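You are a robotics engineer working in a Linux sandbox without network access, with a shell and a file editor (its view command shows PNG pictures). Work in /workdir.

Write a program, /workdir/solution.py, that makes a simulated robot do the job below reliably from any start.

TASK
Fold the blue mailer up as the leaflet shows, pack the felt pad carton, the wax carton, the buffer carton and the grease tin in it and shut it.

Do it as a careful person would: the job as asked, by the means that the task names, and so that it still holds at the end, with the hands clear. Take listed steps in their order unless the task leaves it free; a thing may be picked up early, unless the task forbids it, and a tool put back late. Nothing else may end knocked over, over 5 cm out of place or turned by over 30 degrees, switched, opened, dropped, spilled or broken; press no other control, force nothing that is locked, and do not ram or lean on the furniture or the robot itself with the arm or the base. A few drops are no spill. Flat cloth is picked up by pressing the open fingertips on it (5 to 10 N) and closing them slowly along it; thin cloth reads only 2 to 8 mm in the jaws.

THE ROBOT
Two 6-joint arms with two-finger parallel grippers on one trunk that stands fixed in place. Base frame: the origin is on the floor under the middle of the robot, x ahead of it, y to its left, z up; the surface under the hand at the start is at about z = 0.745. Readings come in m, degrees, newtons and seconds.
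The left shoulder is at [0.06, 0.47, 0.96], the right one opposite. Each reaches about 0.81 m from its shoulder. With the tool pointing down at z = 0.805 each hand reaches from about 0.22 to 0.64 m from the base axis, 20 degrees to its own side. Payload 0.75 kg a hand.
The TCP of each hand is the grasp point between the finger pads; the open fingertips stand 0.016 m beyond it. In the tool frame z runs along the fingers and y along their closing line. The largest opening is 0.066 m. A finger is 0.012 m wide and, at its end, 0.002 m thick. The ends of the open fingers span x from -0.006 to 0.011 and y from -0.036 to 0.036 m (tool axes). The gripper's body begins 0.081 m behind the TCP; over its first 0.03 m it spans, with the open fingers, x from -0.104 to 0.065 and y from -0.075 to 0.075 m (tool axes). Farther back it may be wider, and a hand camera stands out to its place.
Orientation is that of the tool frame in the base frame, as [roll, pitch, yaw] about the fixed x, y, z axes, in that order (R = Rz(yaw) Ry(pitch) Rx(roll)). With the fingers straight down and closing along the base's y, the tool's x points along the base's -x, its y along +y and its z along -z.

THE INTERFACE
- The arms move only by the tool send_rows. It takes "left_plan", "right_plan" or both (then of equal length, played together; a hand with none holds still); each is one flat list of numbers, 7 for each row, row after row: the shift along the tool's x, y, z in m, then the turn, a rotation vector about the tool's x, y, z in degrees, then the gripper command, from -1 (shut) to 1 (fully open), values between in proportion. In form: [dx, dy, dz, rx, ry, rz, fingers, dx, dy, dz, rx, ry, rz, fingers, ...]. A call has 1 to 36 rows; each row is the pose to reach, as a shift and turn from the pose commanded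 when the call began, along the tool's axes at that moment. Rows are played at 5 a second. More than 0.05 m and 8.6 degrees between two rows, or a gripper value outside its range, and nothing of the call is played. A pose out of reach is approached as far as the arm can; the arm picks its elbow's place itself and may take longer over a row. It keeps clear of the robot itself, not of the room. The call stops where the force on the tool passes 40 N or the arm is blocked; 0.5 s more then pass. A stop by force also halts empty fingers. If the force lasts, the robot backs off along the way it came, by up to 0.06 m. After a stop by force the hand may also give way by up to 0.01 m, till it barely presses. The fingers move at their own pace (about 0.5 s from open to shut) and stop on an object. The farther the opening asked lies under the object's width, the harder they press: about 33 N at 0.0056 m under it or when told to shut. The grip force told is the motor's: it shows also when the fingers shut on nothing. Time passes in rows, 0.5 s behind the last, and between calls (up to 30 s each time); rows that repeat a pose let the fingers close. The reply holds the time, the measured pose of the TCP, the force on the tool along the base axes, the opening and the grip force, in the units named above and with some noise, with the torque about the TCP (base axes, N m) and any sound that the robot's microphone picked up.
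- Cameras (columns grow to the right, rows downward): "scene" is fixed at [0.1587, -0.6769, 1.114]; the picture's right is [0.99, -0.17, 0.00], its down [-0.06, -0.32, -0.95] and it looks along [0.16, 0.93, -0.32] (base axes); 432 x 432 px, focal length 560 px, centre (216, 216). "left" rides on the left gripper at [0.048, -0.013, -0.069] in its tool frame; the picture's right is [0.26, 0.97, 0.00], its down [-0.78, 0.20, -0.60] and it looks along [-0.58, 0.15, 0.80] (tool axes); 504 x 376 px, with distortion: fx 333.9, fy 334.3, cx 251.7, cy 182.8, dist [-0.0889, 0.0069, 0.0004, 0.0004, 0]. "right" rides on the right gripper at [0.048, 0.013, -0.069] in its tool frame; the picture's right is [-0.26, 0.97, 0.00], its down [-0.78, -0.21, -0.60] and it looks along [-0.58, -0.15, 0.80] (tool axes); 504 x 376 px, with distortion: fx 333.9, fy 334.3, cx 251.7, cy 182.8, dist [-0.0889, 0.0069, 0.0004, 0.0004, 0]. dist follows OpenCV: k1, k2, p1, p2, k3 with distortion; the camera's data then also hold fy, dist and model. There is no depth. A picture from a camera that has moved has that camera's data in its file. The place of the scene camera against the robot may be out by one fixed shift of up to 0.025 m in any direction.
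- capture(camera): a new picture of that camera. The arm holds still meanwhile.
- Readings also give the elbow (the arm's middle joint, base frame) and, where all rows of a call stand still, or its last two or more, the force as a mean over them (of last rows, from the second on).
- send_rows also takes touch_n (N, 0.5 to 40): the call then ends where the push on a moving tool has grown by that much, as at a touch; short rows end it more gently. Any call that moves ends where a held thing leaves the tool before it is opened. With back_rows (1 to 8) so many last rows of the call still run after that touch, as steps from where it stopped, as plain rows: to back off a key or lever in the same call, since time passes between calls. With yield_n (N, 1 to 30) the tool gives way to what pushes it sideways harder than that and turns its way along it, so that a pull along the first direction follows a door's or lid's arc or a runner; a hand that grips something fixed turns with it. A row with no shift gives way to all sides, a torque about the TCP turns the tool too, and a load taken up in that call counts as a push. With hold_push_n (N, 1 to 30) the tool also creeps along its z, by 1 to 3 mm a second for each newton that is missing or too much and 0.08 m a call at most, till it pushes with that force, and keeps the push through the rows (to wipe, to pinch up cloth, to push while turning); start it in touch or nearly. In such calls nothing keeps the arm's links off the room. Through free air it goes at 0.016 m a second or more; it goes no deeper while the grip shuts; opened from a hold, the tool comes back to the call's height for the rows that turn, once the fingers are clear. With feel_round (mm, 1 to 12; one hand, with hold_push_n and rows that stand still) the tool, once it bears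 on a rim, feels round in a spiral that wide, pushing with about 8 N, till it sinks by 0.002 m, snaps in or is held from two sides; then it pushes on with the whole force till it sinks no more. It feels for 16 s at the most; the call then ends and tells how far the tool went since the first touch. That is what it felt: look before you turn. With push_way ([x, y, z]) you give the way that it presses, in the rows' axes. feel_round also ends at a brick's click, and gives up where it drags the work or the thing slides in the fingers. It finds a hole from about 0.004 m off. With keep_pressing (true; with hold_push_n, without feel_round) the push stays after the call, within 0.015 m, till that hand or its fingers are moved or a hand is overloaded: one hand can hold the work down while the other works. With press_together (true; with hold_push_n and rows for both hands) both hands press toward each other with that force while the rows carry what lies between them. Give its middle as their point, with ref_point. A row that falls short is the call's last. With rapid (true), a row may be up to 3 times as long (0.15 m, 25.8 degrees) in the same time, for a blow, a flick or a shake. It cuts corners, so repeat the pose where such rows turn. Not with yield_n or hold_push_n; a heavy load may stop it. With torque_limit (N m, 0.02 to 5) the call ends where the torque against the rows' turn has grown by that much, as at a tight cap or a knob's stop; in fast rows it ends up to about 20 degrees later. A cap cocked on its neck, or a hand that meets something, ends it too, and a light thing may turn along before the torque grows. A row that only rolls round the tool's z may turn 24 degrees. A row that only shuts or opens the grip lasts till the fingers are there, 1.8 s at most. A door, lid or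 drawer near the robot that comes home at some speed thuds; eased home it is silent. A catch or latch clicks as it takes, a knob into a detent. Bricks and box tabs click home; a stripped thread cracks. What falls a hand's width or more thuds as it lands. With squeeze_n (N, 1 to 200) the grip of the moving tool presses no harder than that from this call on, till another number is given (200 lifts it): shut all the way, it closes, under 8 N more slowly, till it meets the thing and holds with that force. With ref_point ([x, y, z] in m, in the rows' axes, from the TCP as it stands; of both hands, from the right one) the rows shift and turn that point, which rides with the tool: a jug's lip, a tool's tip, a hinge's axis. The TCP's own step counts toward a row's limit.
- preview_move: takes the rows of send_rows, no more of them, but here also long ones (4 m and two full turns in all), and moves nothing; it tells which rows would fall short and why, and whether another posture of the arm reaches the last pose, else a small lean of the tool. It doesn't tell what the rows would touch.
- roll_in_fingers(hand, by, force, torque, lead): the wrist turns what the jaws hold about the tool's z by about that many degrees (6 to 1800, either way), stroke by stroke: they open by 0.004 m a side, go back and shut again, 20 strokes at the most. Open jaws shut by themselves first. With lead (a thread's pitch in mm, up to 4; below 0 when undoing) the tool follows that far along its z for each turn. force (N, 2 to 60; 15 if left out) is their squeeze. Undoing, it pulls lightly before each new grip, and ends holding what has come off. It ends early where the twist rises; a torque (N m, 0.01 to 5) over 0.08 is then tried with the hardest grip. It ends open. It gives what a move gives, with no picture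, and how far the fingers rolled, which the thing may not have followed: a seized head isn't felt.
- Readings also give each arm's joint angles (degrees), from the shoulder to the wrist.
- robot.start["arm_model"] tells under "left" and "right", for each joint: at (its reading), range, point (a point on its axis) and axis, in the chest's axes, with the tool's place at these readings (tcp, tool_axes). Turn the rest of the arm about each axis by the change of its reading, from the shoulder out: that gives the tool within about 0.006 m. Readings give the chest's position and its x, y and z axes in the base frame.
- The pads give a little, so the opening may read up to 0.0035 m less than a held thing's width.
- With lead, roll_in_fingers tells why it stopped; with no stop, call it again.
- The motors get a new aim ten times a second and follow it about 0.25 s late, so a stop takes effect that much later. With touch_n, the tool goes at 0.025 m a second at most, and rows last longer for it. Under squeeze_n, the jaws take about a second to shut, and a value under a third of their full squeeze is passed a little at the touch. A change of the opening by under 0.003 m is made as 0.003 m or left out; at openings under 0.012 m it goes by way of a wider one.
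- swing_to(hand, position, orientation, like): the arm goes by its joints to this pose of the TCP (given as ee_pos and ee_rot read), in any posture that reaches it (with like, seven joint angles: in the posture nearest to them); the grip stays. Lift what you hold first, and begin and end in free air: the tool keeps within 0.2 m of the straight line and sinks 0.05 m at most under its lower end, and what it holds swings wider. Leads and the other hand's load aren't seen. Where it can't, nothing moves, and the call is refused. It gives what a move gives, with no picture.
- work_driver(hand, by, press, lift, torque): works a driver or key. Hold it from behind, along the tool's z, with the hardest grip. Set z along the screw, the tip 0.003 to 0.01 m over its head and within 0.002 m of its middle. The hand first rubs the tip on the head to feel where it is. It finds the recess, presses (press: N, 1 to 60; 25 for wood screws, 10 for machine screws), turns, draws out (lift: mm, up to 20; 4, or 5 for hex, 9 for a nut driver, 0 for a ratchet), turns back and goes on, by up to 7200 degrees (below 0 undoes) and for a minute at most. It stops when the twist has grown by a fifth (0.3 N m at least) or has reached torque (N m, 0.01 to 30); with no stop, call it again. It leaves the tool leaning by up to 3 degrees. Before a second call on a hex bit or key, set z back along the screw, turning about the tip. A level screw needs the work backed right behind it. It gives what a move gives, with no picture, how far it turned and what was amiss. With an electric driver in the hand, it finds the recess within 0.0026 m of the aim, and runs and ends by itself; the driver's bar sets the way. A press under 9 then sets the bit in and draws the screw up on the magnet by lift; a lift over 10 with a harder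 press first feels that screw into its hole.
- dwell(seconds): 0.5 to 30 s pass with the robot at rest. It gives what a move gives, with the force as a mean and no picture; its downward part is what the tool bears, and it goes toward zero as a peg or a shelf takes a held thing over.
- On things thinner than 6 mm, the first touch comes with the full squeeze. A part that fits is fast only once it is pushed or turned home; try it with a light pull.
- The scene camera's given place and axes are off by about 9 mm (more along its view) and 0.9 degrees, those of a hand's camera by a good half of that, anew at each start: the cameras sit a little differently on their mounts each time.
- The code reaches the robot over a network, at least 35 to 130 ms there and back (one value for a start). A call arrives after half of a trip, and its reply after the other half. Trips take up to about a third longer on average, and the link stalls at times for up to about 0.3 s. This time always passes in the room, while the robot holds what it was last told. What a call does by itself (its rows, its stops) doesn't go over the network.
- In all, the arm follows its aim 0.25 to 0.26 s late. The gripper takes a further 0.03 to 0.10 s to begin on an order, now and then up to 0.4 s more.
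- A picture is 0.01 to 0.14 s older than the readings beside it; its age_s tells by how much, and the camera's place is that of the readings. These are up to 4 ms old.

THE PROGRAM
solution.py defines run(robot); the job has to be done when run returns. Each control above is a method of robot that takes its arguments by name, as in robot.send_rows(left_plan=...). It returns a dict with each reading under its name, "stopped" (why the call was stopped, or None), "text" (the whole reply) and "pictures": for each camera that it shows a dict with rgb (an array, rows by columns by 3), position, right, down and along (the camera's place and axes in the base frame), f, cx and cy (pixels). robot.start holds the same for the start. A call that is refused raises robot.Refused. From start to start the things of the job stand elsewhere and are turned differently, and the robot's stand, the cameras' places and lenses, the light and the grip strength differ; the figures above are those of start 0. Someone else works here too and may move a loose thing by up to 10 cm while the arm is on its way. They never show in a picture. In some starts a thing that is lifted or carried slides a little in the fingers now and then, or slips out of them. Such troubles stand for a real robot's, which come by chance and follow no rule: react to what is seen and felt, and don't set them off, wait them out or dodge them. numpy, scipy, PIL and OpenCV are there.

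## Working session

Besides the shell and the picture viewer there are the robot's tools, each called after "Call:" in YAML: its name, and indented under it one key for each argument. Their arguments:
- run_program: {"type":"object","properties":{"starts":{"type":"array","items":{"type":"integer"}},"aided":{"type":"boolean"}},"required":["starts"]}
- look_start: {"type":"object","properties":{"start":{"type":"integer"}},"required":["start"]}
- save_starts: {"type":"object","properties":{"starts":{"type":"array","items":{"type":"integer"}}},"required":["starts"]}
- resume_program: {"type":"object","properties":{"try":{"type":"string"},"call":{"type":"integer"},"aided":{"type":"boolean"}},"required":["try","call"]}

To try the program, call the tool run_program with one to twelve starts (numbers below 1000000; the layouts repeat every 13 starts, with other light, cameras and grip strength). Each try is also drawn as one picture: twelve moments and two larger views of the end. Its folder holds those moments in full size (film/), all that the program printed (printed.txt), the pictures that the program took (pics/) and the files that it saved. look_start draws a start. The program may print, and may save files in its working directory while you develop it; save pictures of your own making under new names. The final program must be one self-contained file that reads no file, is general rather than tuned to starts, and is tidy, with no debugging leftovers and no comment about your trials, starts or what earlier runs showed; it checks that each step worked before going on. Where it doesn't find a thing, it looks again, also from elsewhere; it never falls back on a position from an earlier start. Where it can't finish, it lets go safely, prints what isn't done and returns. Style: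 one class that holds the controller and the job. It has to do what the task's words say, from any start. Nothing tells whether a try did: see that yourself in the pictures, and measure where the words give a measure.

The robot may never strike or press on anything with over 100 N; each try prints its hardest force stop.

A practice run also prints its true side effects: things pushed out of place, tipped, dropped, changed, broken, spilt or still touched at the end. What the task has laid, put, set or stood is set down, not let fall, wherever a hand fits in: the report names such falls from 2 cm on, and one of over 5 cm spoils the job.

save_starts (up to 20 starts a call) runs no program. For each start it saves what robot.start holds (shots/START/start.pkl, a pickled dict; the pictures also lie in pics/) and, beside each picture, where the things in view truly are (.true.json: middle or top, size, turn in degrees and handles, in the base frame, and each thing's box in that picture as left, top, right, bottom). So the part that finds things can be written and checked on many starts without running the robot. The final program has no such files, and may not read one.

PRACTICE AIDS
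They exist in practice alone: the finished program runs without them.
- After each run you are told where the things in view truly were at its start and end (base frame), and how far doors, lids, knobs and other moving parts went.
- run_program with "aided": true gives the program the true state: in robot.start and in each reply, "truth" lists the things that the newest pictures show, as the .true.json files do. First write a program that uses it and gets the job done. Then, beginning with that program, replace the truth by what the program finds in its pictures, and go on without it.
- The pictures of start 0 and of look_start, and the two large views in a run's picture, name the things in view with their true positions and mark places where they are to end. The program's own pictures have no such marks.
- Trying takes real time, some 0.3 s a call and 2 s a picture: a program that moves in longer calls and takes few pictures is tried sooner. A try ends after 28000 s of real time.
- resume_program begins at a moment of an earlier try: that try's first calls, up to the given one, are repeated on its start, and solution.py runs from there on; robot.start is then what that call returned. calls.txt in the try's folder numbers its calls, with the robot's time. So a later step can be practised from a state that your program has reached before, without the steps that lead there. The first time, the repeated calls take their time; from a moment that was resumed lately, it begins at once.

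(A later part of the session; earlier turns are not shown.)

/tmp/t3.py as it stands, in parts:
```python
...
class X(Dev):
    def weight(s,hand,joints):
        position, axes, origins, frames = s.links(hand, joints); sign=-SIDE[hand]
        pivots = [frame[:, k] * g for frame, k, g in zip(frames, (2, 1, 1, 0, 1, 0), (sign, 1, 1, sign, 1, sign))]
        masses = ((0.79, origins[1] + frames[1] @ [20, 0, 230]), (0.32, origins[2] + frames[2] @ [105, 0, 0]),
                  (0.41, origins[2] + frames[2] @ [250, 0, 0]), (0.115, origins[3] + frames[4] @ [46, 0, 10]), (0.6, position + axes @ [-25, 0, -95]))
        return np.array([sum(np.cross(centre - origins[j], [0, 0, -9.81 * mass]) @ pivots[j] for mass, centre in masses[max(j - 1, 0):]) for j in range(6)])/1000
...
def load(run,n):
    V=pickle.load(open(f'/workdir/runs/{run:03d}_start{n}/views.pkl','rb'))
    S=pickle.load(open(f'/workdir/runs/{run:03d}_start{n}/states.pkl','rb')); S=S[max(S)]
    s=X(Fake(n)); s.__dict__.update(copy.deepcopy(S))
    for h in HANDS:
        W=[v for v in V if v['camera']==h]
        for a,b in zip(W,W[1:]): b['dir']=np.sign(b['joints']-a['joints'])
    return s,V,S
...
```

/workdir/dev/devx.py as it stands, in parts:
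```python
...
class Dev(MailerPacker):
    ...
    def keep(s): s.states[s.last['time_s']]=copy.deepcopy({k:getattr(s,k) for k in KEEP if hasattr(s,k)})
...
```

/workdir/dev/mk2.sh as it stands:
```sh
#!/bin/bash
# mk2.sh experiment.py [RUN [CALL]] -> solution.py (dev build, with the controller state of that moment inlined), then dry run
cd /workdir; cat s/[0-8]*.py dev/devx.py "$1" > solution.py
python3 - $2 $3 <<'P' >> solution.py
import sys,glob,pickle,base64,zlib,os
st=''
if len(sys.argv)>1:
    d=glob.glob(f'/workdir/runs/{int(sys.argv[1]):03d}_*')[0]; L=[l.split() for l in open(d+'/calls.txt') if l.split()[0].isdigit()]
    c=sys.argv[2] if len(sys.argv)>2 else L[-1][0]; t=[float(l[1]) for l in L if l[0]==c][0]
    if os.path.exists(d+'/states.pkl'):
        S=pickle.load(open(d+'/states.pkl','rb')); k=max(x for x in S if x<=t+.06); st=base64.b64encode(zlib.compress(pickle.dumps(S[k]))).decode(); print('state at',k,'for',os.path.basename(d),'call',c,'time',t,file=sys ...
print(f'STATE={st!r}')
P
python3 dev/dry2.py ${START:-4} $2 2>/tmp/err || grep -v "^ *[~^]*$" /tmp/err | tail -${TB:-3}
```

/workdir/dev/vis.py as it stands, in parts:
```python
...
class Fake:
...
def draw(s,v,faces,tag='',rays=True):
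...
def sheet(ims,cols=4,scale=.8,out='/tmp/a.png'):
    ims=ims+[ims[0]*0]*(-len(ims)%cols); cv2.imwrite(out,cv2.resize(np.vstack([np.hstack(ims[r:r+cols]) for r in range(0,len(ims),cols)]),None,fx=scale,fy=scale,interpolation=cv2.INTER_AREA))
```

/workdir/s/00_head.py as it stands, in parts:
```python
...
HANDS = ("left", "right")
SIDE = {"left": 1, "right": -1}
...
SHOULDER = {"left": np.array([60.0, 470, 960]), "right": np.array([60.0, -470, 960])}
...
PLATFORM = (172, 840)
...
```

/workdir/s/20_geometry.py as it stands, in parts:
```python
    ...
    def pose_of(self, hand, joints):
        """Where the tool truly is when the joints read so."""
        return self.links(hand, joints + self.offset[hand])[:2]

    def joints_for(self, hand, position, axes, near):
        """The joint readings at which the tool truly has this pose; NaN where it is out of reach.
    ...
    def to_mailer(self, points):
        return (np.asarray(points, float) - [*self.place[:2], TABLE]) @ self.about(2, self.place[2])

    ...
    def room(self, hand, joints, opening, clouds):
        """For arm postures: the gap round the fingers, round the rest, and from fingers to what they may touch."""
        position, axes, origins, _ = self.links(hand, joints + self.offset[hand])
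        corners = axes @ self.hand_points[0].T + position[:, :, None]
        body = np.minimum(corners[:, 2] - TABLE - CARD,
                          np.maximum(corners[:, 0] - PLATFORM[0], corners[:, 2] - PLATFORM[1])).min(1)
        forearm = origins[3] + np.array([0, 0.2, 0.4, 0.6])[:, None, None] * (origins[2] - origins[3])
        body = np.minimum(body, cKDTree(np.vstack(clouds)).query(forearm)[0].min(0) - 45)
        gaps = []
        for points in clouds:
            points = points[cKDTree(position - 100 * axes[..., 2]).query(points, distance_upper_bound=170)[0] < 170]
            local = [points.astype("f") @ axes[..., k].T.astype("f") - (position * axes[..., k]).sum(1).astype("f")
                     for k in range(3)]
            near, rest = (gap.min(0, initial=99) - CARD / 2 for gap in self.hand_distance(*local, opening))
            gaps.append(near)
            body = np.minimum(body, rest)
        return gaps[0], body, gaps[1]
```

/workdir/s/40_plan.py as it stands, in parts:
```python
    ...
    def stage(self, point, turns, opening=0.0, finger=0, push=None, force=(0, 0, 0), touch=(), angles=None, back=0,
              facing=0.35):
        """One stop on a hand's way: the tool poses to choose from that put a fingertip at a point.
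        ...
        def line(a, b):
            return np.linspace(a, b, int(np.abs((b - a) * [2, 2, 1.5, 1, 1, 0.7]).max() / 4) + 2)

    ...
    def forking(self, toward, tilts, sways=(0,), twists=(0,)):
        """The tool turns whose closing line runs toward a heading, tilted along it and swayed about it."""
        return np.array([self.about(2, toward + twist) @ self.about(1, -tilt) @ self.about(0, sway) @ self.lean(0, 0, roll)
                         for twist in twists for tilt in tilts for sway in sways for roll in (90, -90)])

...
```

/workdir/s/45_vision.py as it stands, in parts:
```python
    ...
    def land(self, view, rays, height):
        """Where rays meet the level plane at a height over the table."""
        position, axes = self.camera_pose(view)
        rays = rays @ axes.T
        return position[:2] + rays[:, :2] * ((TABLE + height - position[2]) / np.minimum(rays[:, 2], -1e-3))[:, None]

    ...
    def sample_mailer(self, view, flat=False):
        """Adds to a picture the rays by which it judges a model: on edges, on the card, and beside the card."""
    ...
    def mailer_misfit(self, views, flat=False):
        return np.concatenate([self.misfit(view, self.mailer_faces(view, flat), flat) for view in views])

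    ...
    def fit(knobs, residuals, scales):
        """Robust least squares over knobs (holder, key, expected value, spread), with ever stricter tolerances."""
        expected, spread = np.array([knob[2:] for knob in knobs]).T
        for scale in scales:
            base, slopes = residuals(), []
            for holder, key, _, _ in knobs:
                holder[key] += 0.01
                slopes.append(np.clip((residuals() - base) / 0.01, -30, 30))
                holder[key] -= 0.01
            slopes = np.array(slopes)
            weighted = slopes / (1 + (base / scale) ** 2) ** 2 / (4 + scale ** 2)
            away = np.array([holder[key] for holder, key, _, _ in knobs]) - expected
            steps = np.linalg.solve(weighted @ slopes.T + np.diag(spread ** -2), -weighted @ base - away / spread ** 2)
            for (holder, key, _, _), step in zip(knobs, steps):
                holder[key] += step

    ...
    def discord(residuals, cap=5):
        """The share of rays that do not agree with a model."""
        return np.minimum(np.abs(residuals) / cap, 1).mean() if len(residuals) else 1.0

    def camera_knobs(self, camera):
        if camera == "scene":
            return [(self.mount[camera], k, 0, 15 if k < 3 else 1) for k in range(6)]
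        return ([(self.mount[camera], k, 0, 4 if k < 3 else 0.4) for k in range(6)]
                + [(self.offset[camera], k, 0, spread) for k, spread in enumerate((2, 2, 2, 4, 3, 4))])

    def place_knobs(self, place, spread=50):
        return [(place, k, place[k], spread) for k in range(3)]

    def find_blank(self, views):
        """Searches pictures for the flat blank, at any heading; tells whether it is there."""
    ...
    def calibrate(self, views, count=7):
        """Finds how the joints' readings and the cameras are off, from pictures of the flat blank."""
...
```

```bash
cd /workdir; sed -i 's/expected, spread = np.array(\[knob\[2:\] for knob in knobs\]).T/expected, spread = np.array([knob[2:] for knob in knobs], float).T/' s/45_vision.py; python3 /tmp/t3.py | tail -9
```

```text
back place [-4.5 -0.6 -0.2] disc 0.1111 [-0.04, -0.1, -0.14, 0.03, -0.05, -0.09]
   l [-0.2 -2.2 -0.1 -0.1  0.2  0.1]   s [ 0.2  0.1 -0.2  0.  -0.  -0. ]   l [ 0.9 -1.5  0.7 -0.1  0.1  0.2]   l [ 0.4  0.3  0.5 -0.2 -0.1  0.2]   l [ 1.3  0.7  0.1 -0.1 -0.1  0. ]   l [-0.3 -0.5  0.1  0.   0.1 -0. ]   l [-0.7 -1.1 -0.1  0.1  0.3 -0.2]   l [-0.   1.3  0.9  0.  -0.1 -0.2]   l [ 1.1 -1.2  1.2 -0.2  0.1  0.3]   r [-2.5 -1.7 -0.5  0.3  0.2 -0.2]   r [-3.3 -1.5 -1.9  0.5  0.   0.1]   r [-1.7 -2.1 -1.9  0.5 -0.1  0.5]   r [ 2.  -0.9  0.8 -0.3  0.3  0. ]   r [ 2.3  3.2  2.4 -0.6 -0.4 -0.3]   r [ 0.9 -1.3  1.6 -0.7 -0.1  0. ]   r [ 0.6 -1.6 -1.1  0.3  0.3  0.4]   s [ 0.  -0.1  0.1 -0.  -0.   0. ]own place [-5.3 -0.2 -0.4] disc 0.0810 []
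none place [-0.9 -2.6 -0.8] disc 0.0901 []
flex place [-2.8 -3.  -0.8] disc 0.0833 [0.0, 0.02, 0.15, 0.26, 0.28, 0.48]
play place [-2.3 -3.2 -0.7] disc 0.0840 [0.0, 0.0, 0.0, 0.05, 0.07, 0.09]
scale place [-3.8 -2.  -0.8] disc 0.0805 [[-0.06, -0.49, -0.81, -0.55, -0.81, -0.04], [0.08, 0.0, -0.09, -0.03, 0.07, 0.01]]
base place [-3.  -0.8 -0.6] disc 0.0842 [[-0.74, 2.15, -2.57], [2.74, -1.28, 0.66]]
back place [-1.2 -2.2 -0.9] disc 0.0827 [-0.01, -0.18, -0.2, -0.08, -0.1, -0.08]
   l [-4.   0.4 -2.   0.6  0.   0.2]   s [ 0.1  0.  -0.2  0.   0.   0. ]   l [ 0.2  1.9 -0.9  0.1 -0.4  0.2]   l [ 0.2  4.6 -0.9  0.2 -0.5  0.4]   l [-3.8 -2.6 -1.   0.3  0.3  0.1]   l [-0.7 -1.6  0.9 -0.   0.3 -0.3]   l [ 1.9 -1.6  0.3 -0.3  0.1  0. ]   l [ 0.8  3.2 -0.5  0.  -0.5 -0. ]   l [ 1.4  2.2 -1.3 -0.  -0.4  0. ]   r [ 0.8  1.5  0.6 -0.3 -0.2 -0. ]   r [ 0.7 -2.3  0.4  0.   0.2  0.1]   r [ 3.1 -0.6  0.5 -0.3  0.2  0.1]   r [-0.8 -0.6 -0.5  0.1  0.1  0.1]   r [ 2.6 -2.2  0.4 -0.3  0.2  0.1]   r [-1.4  1.3 -0.3  0.1 -0.2 -0.1]   r [-0.4 -0.7 -0.3  0.1  0.1  0. ]   s [ 0.2 -0.3 -0.3  0.   0.   0. ]own place [-0.9 -2.6 -0.8] disc 0.0685 []
```

```bash
cd /workdir; python3 - <<'P'
import re
f='s/20_geometry.py'; t=open(f).read()
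t=t.replace("""np.maximum(corners[:, 0] - PLATFORM[0], corners[:, 2] - PLATFORM[1])).min(1)
""","""np.maximum(corners[:, 0] - PLATFORM[0], corners[:, 2] - PLATFORM[1])).min(1)
        body = np.minimum(body, np.linalg.norm((position - SHOULDER[hand])[:, :2], axis=1) - 170)
""")
open(f,'w').write(t)
P
cat > dev/e44.py <<'E'
def exp(s):
    st=s.robot.start
    V=[s.sample_mailer(s.view(c,st['pictures'][c]),True) for c in ('left','scene')]
    assert s.find_blank(V)
    view0=s.view
    def view(c,data=None):
        v=view0(c,data)
        if c in HANDS:
            v['cmd']=s.joints_for(c,*s.sent[c],v['joints']-s.offset[c])+s.offset[c]; v['F']=s.last[c+'_force']
        return v
    s.view=view
    look0=s.lookouts
    s.lookouts=lambda h,p,d,t,**k:look0(h,p,(200,270,340,420),t,**k)
    if not s.fake: s.calibrate(V,26)
    else: s.calibrate(V,2)
    pickle.dump([{**v,'rgb':v['rgb'].clip(0,255).astype(np.uint8)} for v in V],open('views.pkl','wb')); s.keep()
    print('t %.0f'%s.last['time_s'],s.place,'disc',*['%.2f'%s.discord(s.mailer_misfit([v],True),3) for v in V])
E
START=0 dev/mk2.sh dev/e44.py | tail -2
```

```text
t 0 [293.73824219 317.46380909  -7.94627657] disc 0.08 0.09 0.10 0.09 0.01 0.01 0.08
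dry ok: robot 44 s, cpu 5.1 s, max rotvec step 7.6
```

Call:
run_program:
  starts: [1,11]
  aided: true

```text
start 1: the program ran to its end; ended at 260 s after 119 calls; force stops 0; side effects: none; picture: runs/086_start1/film.png
truly, at the start (base frame, m): blue mailer middle [0.404, 0.181, 0.746], turned -75.0 degrees; felt pad carton middle [0.688, -0.327, 0.763], turned -116.0 degrees; blue mailer inside top [0.408, 0.182, 0.748], turned -75.0 degrees; wax carton middle [0.627, -0.297, 0.763], turned -116.0 degrees; buffer carton middle [0.568, -0.268, 0.763], turned -116.0 degrees; grease tin middle [0.487, -0.275, 0.763], turned -116.0 degrees; spares board middle [0.6, -0.284, 0.749], turned -116.0 degrees; blue mailer right front ear middle [0.348, 0.034, 0.746], turned to -0.0 degrees (shut 90.0, open 0.0); blue mailer front wall middle [0.314, 0.156, 0.746], turned to 0.0 degrees (shut 90.0, open 0.0); blue mailer right outer wall middle [0.44, 0.05, 0.746], turned to 0.0 degrees (shut 90.0, open 0.0); blue mailer right wall top middle [0.449, 0.015, 0.746], turned to 0.0 degrees (shut 90.0, open 0.0); blue mailer right inner wall middle [0.459, -0.019, 0.746], turned to 0.0 degrees (shut 90.0, open 0.0); blue mailer left front ear middle [0.281, 0.28, 0.746], turned to -0.0 degrees (shut 90.0, open 0.0); blue mailer right back ear middle [0.527, 0.082, 0.746], turned to 0.0 degrees (shut 90.0, open 0.0); blue mailer back wall middle [0.495, 0.206, 0.746], turned to -0.0 degrees (shut 90.0, open 0.0); blue mailer left outer wall middle [0.369, 0.312, 0.746], turned to 0.0 degrees (shut 90.0, open 0.0)
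truly, at the end (base frame, m): blue mailer middle [0.404, 0.181, 0.746], turned -75.0 degrees; felt pad carton middle [0.688, -0.327, 0.763], turned -116.0 degrees; blue mailer inside top [0.408, 0.182, 0.748], turned -75.0 degrees; wax carton middle [0.627, -0.297, 0.763], turned -116.0 degrees; buffer carton middle [0.568, -0.268, 0.763], turned -116.0 degrees; grease tin middle [0.487, -0.275, 0.763], turned -116.0 degrees; blue mailer left inner wall middle [0.35, 0.381, 0.746], turned to 0.0 degrees (shut 90.0, open 0.0); blue mailer left wall top middle [0.359, 0.347, 0.746], turned to 0.0 degrees (shut 90.0, open 0.0); blue mailer right inner wall middle [0.459, -0.019, 0.746], turned to 0.0 degrees (shut 90.0, open 0.0); blue mailer left outer wall middle [0.369, 0.312, 0.746], turned to 0.0 degrees (shut 90.0, open 0.0); blue mailer right wall top middle [0.449, 0.015, 0.746], turned to 0.0 degrees (shut 90.0, open 0.0); blue mailer left front ear middle [0.281, 0.28, 0.746], turned to -0.0 degrees (shut 90.0, open 0.0); blue mailer right outer wall middle [0.44, 0.05, 0.746], turned to 0.0 degrees (shut 90.0, open 0.0); blue mailer right front ear middle [0.348, 0.034, 0.746], turned to -0.0 degrees (shut 90.0, open 0.0); blue mailer left back ear middle [0.46, 0.328, 0.746], turned to 0.0 degrees (shut 90.0, open 0.0); blue mailer right back ear middle [0.527, 0.082, 0.746], turned to 0.0 degrees (shut 90.0, open 0.0)
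truly, parts that move: blue mailer right front ear turns from 90 (shut) to 0 (open) degrees: -0 at the start, -0 to -0 on the way, -0 at the end; blue mailer front wall turns from 90 (shut) to 0 (open) degrees: 0 at the start, 0 to 0 on the way, 0 at the end; blue mailer right outer wall turns from 90 (shut) to 0 (open) degrees: 0 at the start, 0 to 0 on the way, 0 at the end; blue mailer right wall top turns from 90 (shut) to 0 (open) degrees: 0 at the start, 0 to 0 on the way, 0 at the end; blue mailer right inner wall turns from 90 (shut) to 0 (open) degrees: 0 at the start, 0 to 0 on the way, 0 at the end; blue mailer left front ear turns from 90 (shut) to 0 (open) degrees: -0 at the start, -0 to -0 on the way, -0 at the end; blue mailer right back ear turns from 90 (shut) to 0 (open) degrees: 0 at the start, 0 to 0 on the way, 0 at the end; blue mailer back wall turns from 90 (shut) to 0 (open) degrees: -0 at the start, -0 to -0 on the way, -0 at the end
t 260 [402.87644035 181.03869984  15.89260096] disc 0.12 0.11 0.13 0.07 0.06 0.10 0.17 0.09 0.09 0.07 0.19 0.20 0.08 0.12 0.09 0.22 0.09 0.12 0.09 0.14 0.09 0.08 0.07 0.10 0.19 0.10 0.08 0.14 0.10 0.09 0.09 0.11 0.19 0.12 0.20 0.12 0.11 0.08 0.12 0.07 0.09 0.14 0.10 0.09 0.26 0.11 0.09 0.11 0.13 0.17 0.10 0.09 0.13 0.12 0.12

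start 11: the program ran to its end; ended at 142 s after 60 calls; force stops 0; side effects: none; picture: runs/086_start11/film.png
truly, at the start (base frame, m): blue mailer middle [0.374, 0.177, 0.746], turned -72.0 degrees; felt pad carton middle [0.335, -0.14, 0.763], turned 88.0 degrees; blue mailer inside top [0.378, 0.178, 0.748], turned -72.0 degrees; wax carton middle [0.403, -0.142, 0.763], turned 88.0 degrees; buffer carton middle [0.469, -0.145, 0.763], turned 88.0 degrees; grease tin middle [0.54, -0.105, 0.763], turned 88.0 degrees; blue mailer back wall middle [0.464, 0.206, 0.746], turned to -0.0 degrees (shut 90.0, open 0.0); blue mailer front wall middle [0.285, 0.148, 0.746], turned to 0.0 degrees (shut 90.0, open 0.0); spares board middle [0.433, -0.143, 0.749], turned 88.0 degrees; blue mailer left outer wall middle [0.332, 0.306, 0.746], turned to 0.0 degrees (shut 90.0, open 0.0); blue mailer right front ear middle [0.326, 0.027, 0.746], turned to -0.0 degrees (shut 90.0, open 0.0); blue mailer right outer wall middle [0.417, 0.048, 0.746], turned to 0.0 degrees (shut 90.0, open 0.0); blue mailer right inner wall middle [0.439, -0.02, 0.746], turned to 0.0 degrees (shut 90.0, open 0.0); blue mailer left back ear middle [0.423, 0.327, 0.746], turned to 0.0 degrees (shut 90.0, open 0.0); blue mailer left front ear middle [0.246, 0.269, 0.746], turned to -0.0 degrees (shut 90.0, open 0.0); blue mailer right wall top middle [0.428, 0.014, 0.746], turned to 0.0 degrees (shut 90.0, open 0.0)
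truly, at the end (base frame, m): blue mailer middle [0.374, 0.177, 0.746], turned -72.0 degrees; felt pad carton middle [0.335, -0.14, 0.763], turned 88.0 degrees; blue mailer inside top [0.378, 0.178, 0.748], turned -72.0 degrees; wax carton middle [0.403, -0.142, 0.763], turned 88.0 degrees; buffer carton middle [0.469, -0.145, 0.763], turned 88.0 degrees; grease tin middle [0.54, -0.105, 0.763], turned 88.0 degrees; blue mailer lid middle [0.551, 0.235, 0.746], turned to -0.0 degrees (shut 90.0, open 0.0); blue mailer back wall middle [0.464, 0.206, 0.746], turned to -0.0 degrees (shut 90.0, open 0.0); blue mailer right lid wing middle [0.589, 0.125, 0.746], turned to 0.0 degrees (shut 90.0, open 0.0); blue mailer tuck flap middle [0.636, 0.263, 0.746], turned to -0.0 degrees (shut 90.0, open 0.0); spares board middle [0.433, -0.143, 0.749], turned 88.0 degrees; blue mailer right back ear middle [0.502, 0.085, 0.746], turned to 0.0 degrees (shut 90.0, open 0.0); blue mailer left lid wing middle [0.516, 0.346, 0.746], turned to 0.0 degrees (shut 90.0, open 0.0); blue mailer right front ear middle [0.326, 0.027, 0.746], turned to -0.0 degrees (shut 90.0, open 0.0); blue mailer right inner wall middle [0.439, -0.02, 0.746], turned to 0.0 degrees (shut 90.0, open 0.0); blue mailer right wall top middle [0.428, 0.014, 0.746], turned to 0.0 degrees (shut 90.0, open 0.0)
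truly, parts that move: blue mailer back wall turns from 90 (shut) to 0 (open) degrees: -0 at the start, -0 to -0 on the way, -0 at the end; blue mailer front wall turns from 90 (shut) to 0 (open) degrees: 0 at the start, 0 to 0 on the way, 0 at the end; blue mailer left outer wall turns from 90 (shut) to 0 (open) degrees: 0 at the start, 0 to 0 on the way, 0 at the end; blue mailer right front ear turns from 90 (shut) to 0 (open) degrees: -0 at the start, -0 to -0 on the way, -0 at the end; blue mailer right outer wall turns from 90 (shut) to 0 (open) degrees: 0 at the start, 0 to 0 on the way, 0 at the end; blue mailer right inner wall turns from 90 (shut) to 0 (open) degrees: 0 at the start, 0 to 0 on the way, 0 at the end; blue mailer left back ear turns from 90 (shut) to 0 (open) degrees: 0 at the start, 0 to 0 on the way, 0 at the end; blue mailer left front ear turns from 90 (shut) to 0 (open) degrees: -0 at the start, -0 to -0 on the way, -0 at the end
ERR the left arm cannot reach there
 M374,177,18
```

```bash
cd /workdir; cat > /tmp/t4.py <<'E'
__name__='x'; exec(open('/tmp/t3.py').read())
KP=np.radians([92, 265, 227, 37, 37, 15])
class Y(X):
    def camera_pose(s,v):
        position, axes = v["pose"]; error = s.mount[v["camera"]]+v.get('own',0)
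        position, axes = position + error[:3], axes @ Rotation.from_rotvec(error[3:], degrees=True).as_matrix()
        if v["joints"] is None: return position, axes
        h=v['camera']; q=v['joints']
        if 'w' not in v: v['w']=s.weight(h,q); v['d']=v['cmd']-q if 'cmd' in v else np.zeros(6)
        P=s.P[h]
        q=q+P['flex']*v['w']+P['play']*np.tanh(v['w']/.03)+P['scale']*(q-[20,0,100,0,70,0])/100+P['back']*v.get('dir',0)+P['tq']*v['d']+P['sg']*np.tanh(v['d']/.05)+P['sin']*np.sin(np.radians(q))+P['cos']*np.cos(np.radians(q))
        origin, frame = s.pose_of(h,q); origin=origin+P['base'][:3]
        return origin + frame @ position, frame @ axes
def main():
    s,V,S=load(86,1); s.__class__=Y; true=(404,181,15)
    for v in V: v['rays']=[v['rays'][0][:250],v['rays'][1][:5],v['rays'][2][:5]]
    V=[v for v in V if v['camera']!='scene']
    for tags in ([],['flex'],['play'],['back'],['tq'],['sg'],['scale'],['base'],['flex','back'],['lens'],['own']):
        s.__dict__.update(copy.deepcopy(S)); s.P={h:{k:np.zeros(6) for k in 'flex play scale back tq sg base sin cos'.split()} for h in HANDS}; o=[]
        for h in HANDS:
            W=[v for v in V if v['camera']==h]
            kn=s.camera_knobs(h)+s.place_knobs(s.place,3)
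            for t in tags:
                if t in s.P[h]: kn+=[(s.P[h][t],k,0,5 if t=='base' else 1) for k in range(6)]
            if 'own' in tags:
                for v in W: v['own']=np.zeros(6); s.fit([(v['own'],k,0,5 if k<3 else 1) for k in range(6)],lambda:s.mailer_misfit([v],True),(4,2,1,1,1))
            elif 'lens' in tags:
                L=np.zeros(3); R0=[v['rays'] for v in W]
                def f():
                    for v,r in zip(W,R0): v['rays']=[(lambda a:a/np.linalg.norm(a,axis=1)[:,None])(x*[1+L[0]/100,1+L[1]/100,1]*np.c_[[1+L[2]/100*(1/x[:,2]**2-1)]*2+[np.ones(len(x))]].T) for x in r]
                    return s.mailer_misfit(W,True)
                s.fit(kn+[(L,k,0,2) for k in range(3)],f,(4,2,1.5,1,1)); o.append(L.round(2))
            else: s.fit(kn,lambda:s.mailer_misfit(W,True),(4,2,1.5,1,1))
            o.append('%.4f'%s.discord(s.mailer_misfit(W,True),3)); o+=[s.P[h][t].round(2) for t in tags if t in s.P[h]]
            if 'lens' in tags:
                for v,r in zip(W,R0): v['rays']=r
        print(tags,*o,flush=True)
main()
E
time python3 /tmp/t4.py
```

```text
[] 0.2067 0.2023
['flex'] 0.2003 [ 0.   -0.02  0.03  0.15  0.04  0.27] 0.1990 [ 0.    0.02 -0.01  0.31  0.09  0.27]
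['play'] 0.2022 [ 0.    0.03 -0.08  0.05  0.01  0.06] 0.1977 [ 0.    0.11 -0.04  0.07  0.01  0.02]
['back'] 0.2004 [ 0.02 -0.03 -0.   -0.01 -0.   -0.  ] 0.1993 [ 0.   -0.01 -0.01 -0.03  0.   -0.01]
['tq'] 0.2038 [ 0.03 -0.03  0.   -0.01 -0.01 -0.06] 0.1995 [-0.03 -0.02  0.02  0.03 -0.01  0.01]
['sg'] 0.2040 [ 0.02 -0.02 -0.    0.   -0.   -0.02] 0.2016 [ 0.   -0.    0.   -0.41  0.01 -0.02]
['scale'] 0.2000 [-0.02 -0.22 -0.09 -0.12 -0.05 -0.03] 0.1939 [-0.26 -0.16  0.   -0.16  0.05  0.03]
['base'] 0.2023 [ 2.42  1.52 -1.3   0.    0.    0.  ] 0.2009 [ 3.28  1.11 -1.22  0.    0.    0.  ]
['flex', 'back'] 0.1974 [ 0.   -0.02  0.03  0.14 -0.01  0.32] [ 0.02  0.01 -0.   -0.02 -0.01 -0.01] 0.1976 [ 0.    0.01 -0.01  0.27  0.1   0.22] [ 0.   -0.01 -0.01 -0.01 -0.   -0.01]
['lens'] [-0.78 -0.79 -0.3 ] 0.2008 [-0.29 -0.27 -0.33] 0.2009
['own'] 0.1641 0.1480
real	0m55.631s
user	0m57.800s
sys	0m0.184s
```

```bash
cd /workdir; cat > /tmp/t5.py <<'E'
__name__='x'; exec(open('/tmp/t3.py').read())
s,V,S=load(86,1); s.__class__=Dev
ims=[]; acc=[]
for i,v in enumerate(V):
    if v['camera']=='scene': continue
    e=s.eye[v['camera']]; r=s.mailer_misfit([v],True)[:len(v['rays'][0])]
    d=s.discord(r,3)
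    acc.append((d,i))
    if i<14: print(i,(v['pose'][0]-e[0]).round(1),Rotation.from_matrix(e[1].T@v['pose'][1]).as_rotvec(degrees=True).round(2),'%.2f'%d)
acc.sort()
for d,i in acc[-6:]:
    v=V[i]; im=draw(s,v,[],'%d %.2f'%(i,d),False); r=s.mailer_misfit([v],True)[:len(v['rays'][0])]
    px=cv2.projectPoints(v['rays'][0],np.zeros(3),np.zeros(3),v['lens'],v['dist'])[0][:,0]
    for (x,y),q in zip(px,r): cv2.circle(im,(int(x),int(y)),1,(0,255,0) if abs(q)<.6 else (0,0,255) if q>0 else (255,0,255),-1) if abs(q)<1.5 else cv2.circle(im,(int(x),int(y)),3,(0,0,255) if q>0 else (255,0,255),-1)
    ims.append(im)
sheet(ims,3,1)
E
python3 /tmp/t5.py
```

```text
0 [0. 0. 0.] [-0.  0.  0.] 0.22
2 [-0.2 -0.1 -0.3] [ 0.07 -0.02 -0.05] 0.23
3 [-0.3 -0.1 -0.4] [ 0.01  0.01 -0.07] 0.12
4 [-0.4 -0.4 -0.1] [ 0.03  0.02 -0.03] 0.14
5 [-0.2 -0.2 -0.1] [ 0.05 -0.06 -0.08] 0.17
6 [-0.5 -0.1 -0.2] [ 0.   -0.04 -0.06] 0.31
7 [-0.5 -0.2 -0.5] [ 0.07  0.02 -0.05] 0.17
8 [-0.8  0.3 -0.3] [ 0.03 -0.05 -0.12] 0.18
9 [-0.8  0.3 -0.5] [ 0.1   0.03 -0.  ] 0.14
10 [-1.3 -0.  -0.1] [ 0.05 -0.07 -0.06] 0.38
11 [-1.   0.3 -0.1] [ 0.06 -0.12 -0.11] 0.40
12 [-0.2  0.5 -0.6] [ 0.02 -0.09 -0.02] 0.16
13 [-0.2 -0.2 -0.1] [ 0.01 -0.05 -0.05] 0.23
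```

View /tmp/a.png

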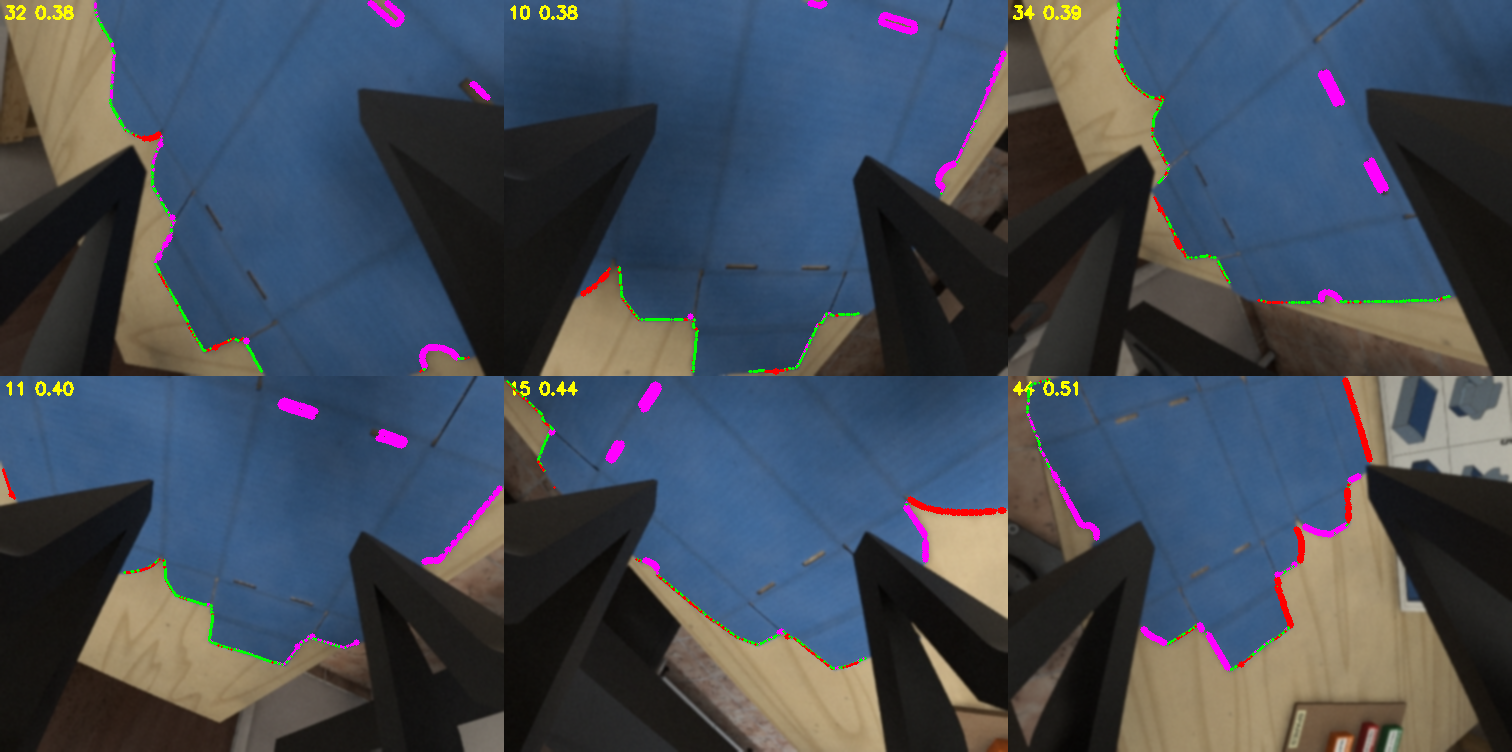

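```bash
cd /workdir; cat > /tmp/t6.py <<'E'
__name__='x'; exec(open('/tmp/t3.py').read())
s,V,S=load(86,1); s.__class__=Dev; true=(404,181,15)
# outline residuals on the wing, in mailer frame
P=[]
for v in V:
    if v['camera']=='scene': continue
    p=s.land(v,v['rays'][0],3); P.append(s.to_mailer(np.c_[p,np.full(len(p),748)])[:,:2])
P=np.vstack(P); P[:,1]=np.abs(P[:,1])
im=np.full((1000,1800,3),255,np.uint8); f=lambda p:(int((p[0]+135)*4),int(990-p[1]*4))
for p in P: cv2.circle(im,f(p),0,(0,0,0))
for o in s.outlines.values():
    for a,b in zip(o,np.roll(o,1,0)):
        if a[1]>=0 or b[1]>=0: cv2.line(im,f(a),f(b),(0,0,255),1)
cv2.imwrite('/tmp/a.png',im)
for v in V: v['rays']=[v['rays'][0][:250],v['rays'][1][:5],v['rays'][2][:5]]
Q={}
for h in HANDS:
    sg=SIDE[h]; Q[h]=[]
    for u,v,t in ((0,160*sg,7),(100,160*sg,56),(-60,30*sg,30)):
        st=s.stage(np.array([u,v,0.]),s.forking(-90*sg,[t]),66); q=s.joints_for(h,st['position'],st['axes'],1); Q[h].append(q[np.nan_to_num(np.abs(q[:,5]),nan=999).argmin()])
def tips(): return np.array([s.to_mailer(s.pose_of(h,np.array(Q[h]))[0]) for h in HANDS])
t0=tips(); rng=np.random.default_rng(0); print(s.offset,s.mount)
for n in (7,12):
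    D=[]
    for k in range(6):
        s.__dict__.update(copy.deepcopy(S)); W=[]
        for h in HANDS:
            A=[v for v in V if v['camera']==h]; W+=[A[i] for i in rng.permutation(len(A))[:n]]
        s.fit([k for c in HANDS for k in s.camera_knobs(c)]+s.place_knobs(s.place),lambda:s.mailer_misfit(W,True),(4,2,1,1,1)); D.append(tips()-t0)
    print(n,np.sqrt(np.nanmean(np.array(D)**2,0)).round(1).reshape(2,-1))
E
python3 /tmp/t6.py
```

```text
{'left': array([-0.17782934,  0.16517685, -0.42065926,  0.19205908,  1.2623222 , -1.54108717]), 'right': array([ 2.67205762,  0.51136047, -0.28419842, -6.96114732, -1.84910523,  4.19213991])} {'left': array([ 5.19038294, -1.46732791, -4.83699763,  0.4291919 , -0.58722719, -0.46162847]), 'right': array([-0.93257316,  0.32188188,  1.2454886 ,  0.03361612,  0.39815568, -0.08123374]), 'scene': array([-15.88412681, -12.55717689,  -7.63983158,  -0.35705645,  -0.62330571,  -0.2892538 ])}
7 [[0.6 0.6 0.5 0.7 0.9 0.5 0.5 0.8 0.5]
 [nan nan nan nan nan nan 0.6 0.4 0.8]]
12 [[0.3 0.5 0.5 0.5 0.5 0.6 0.2 0.6 0.6]
 [nan nan nan nan nan nan 0.8 0.7 0.8]]/tmp/t6.py:30: RuntimeWarning: Mean of empty slice
  print(n,np.sqrt(np.nanmean(np.array(D)**2,0)).round(1).reshape(2,-1))
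```

View /tmp/a.png

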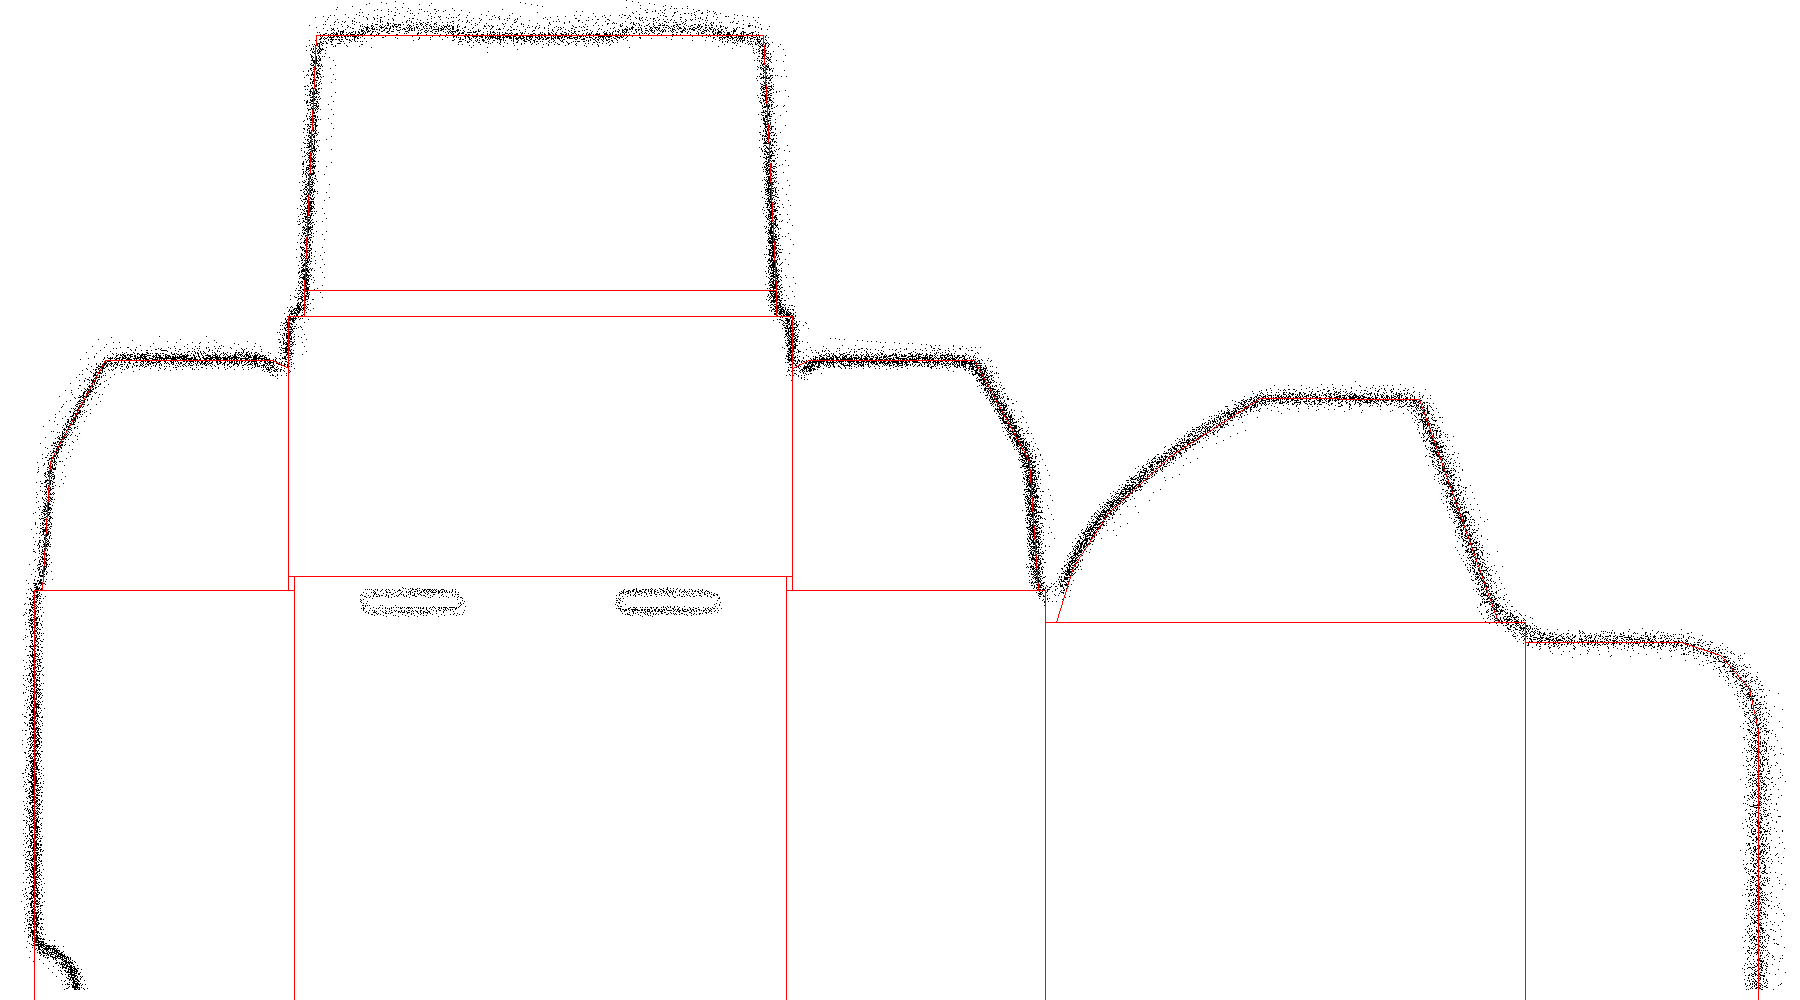

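```bash
cd /workdir
cat > /tmp/t7.py <<'E'
exec(open('/workdir/dev/vis.py').read())
ims=[]
for n in range(20):
    r=Fake(n); s=Dev(r)
    ims.append(draw(s,s.view('right',r.start['pictures']['right']),[],str(n)))
sheet(ims,5,.6)
E
python3 /tmp/t7.py
```

```text
(no output)
```

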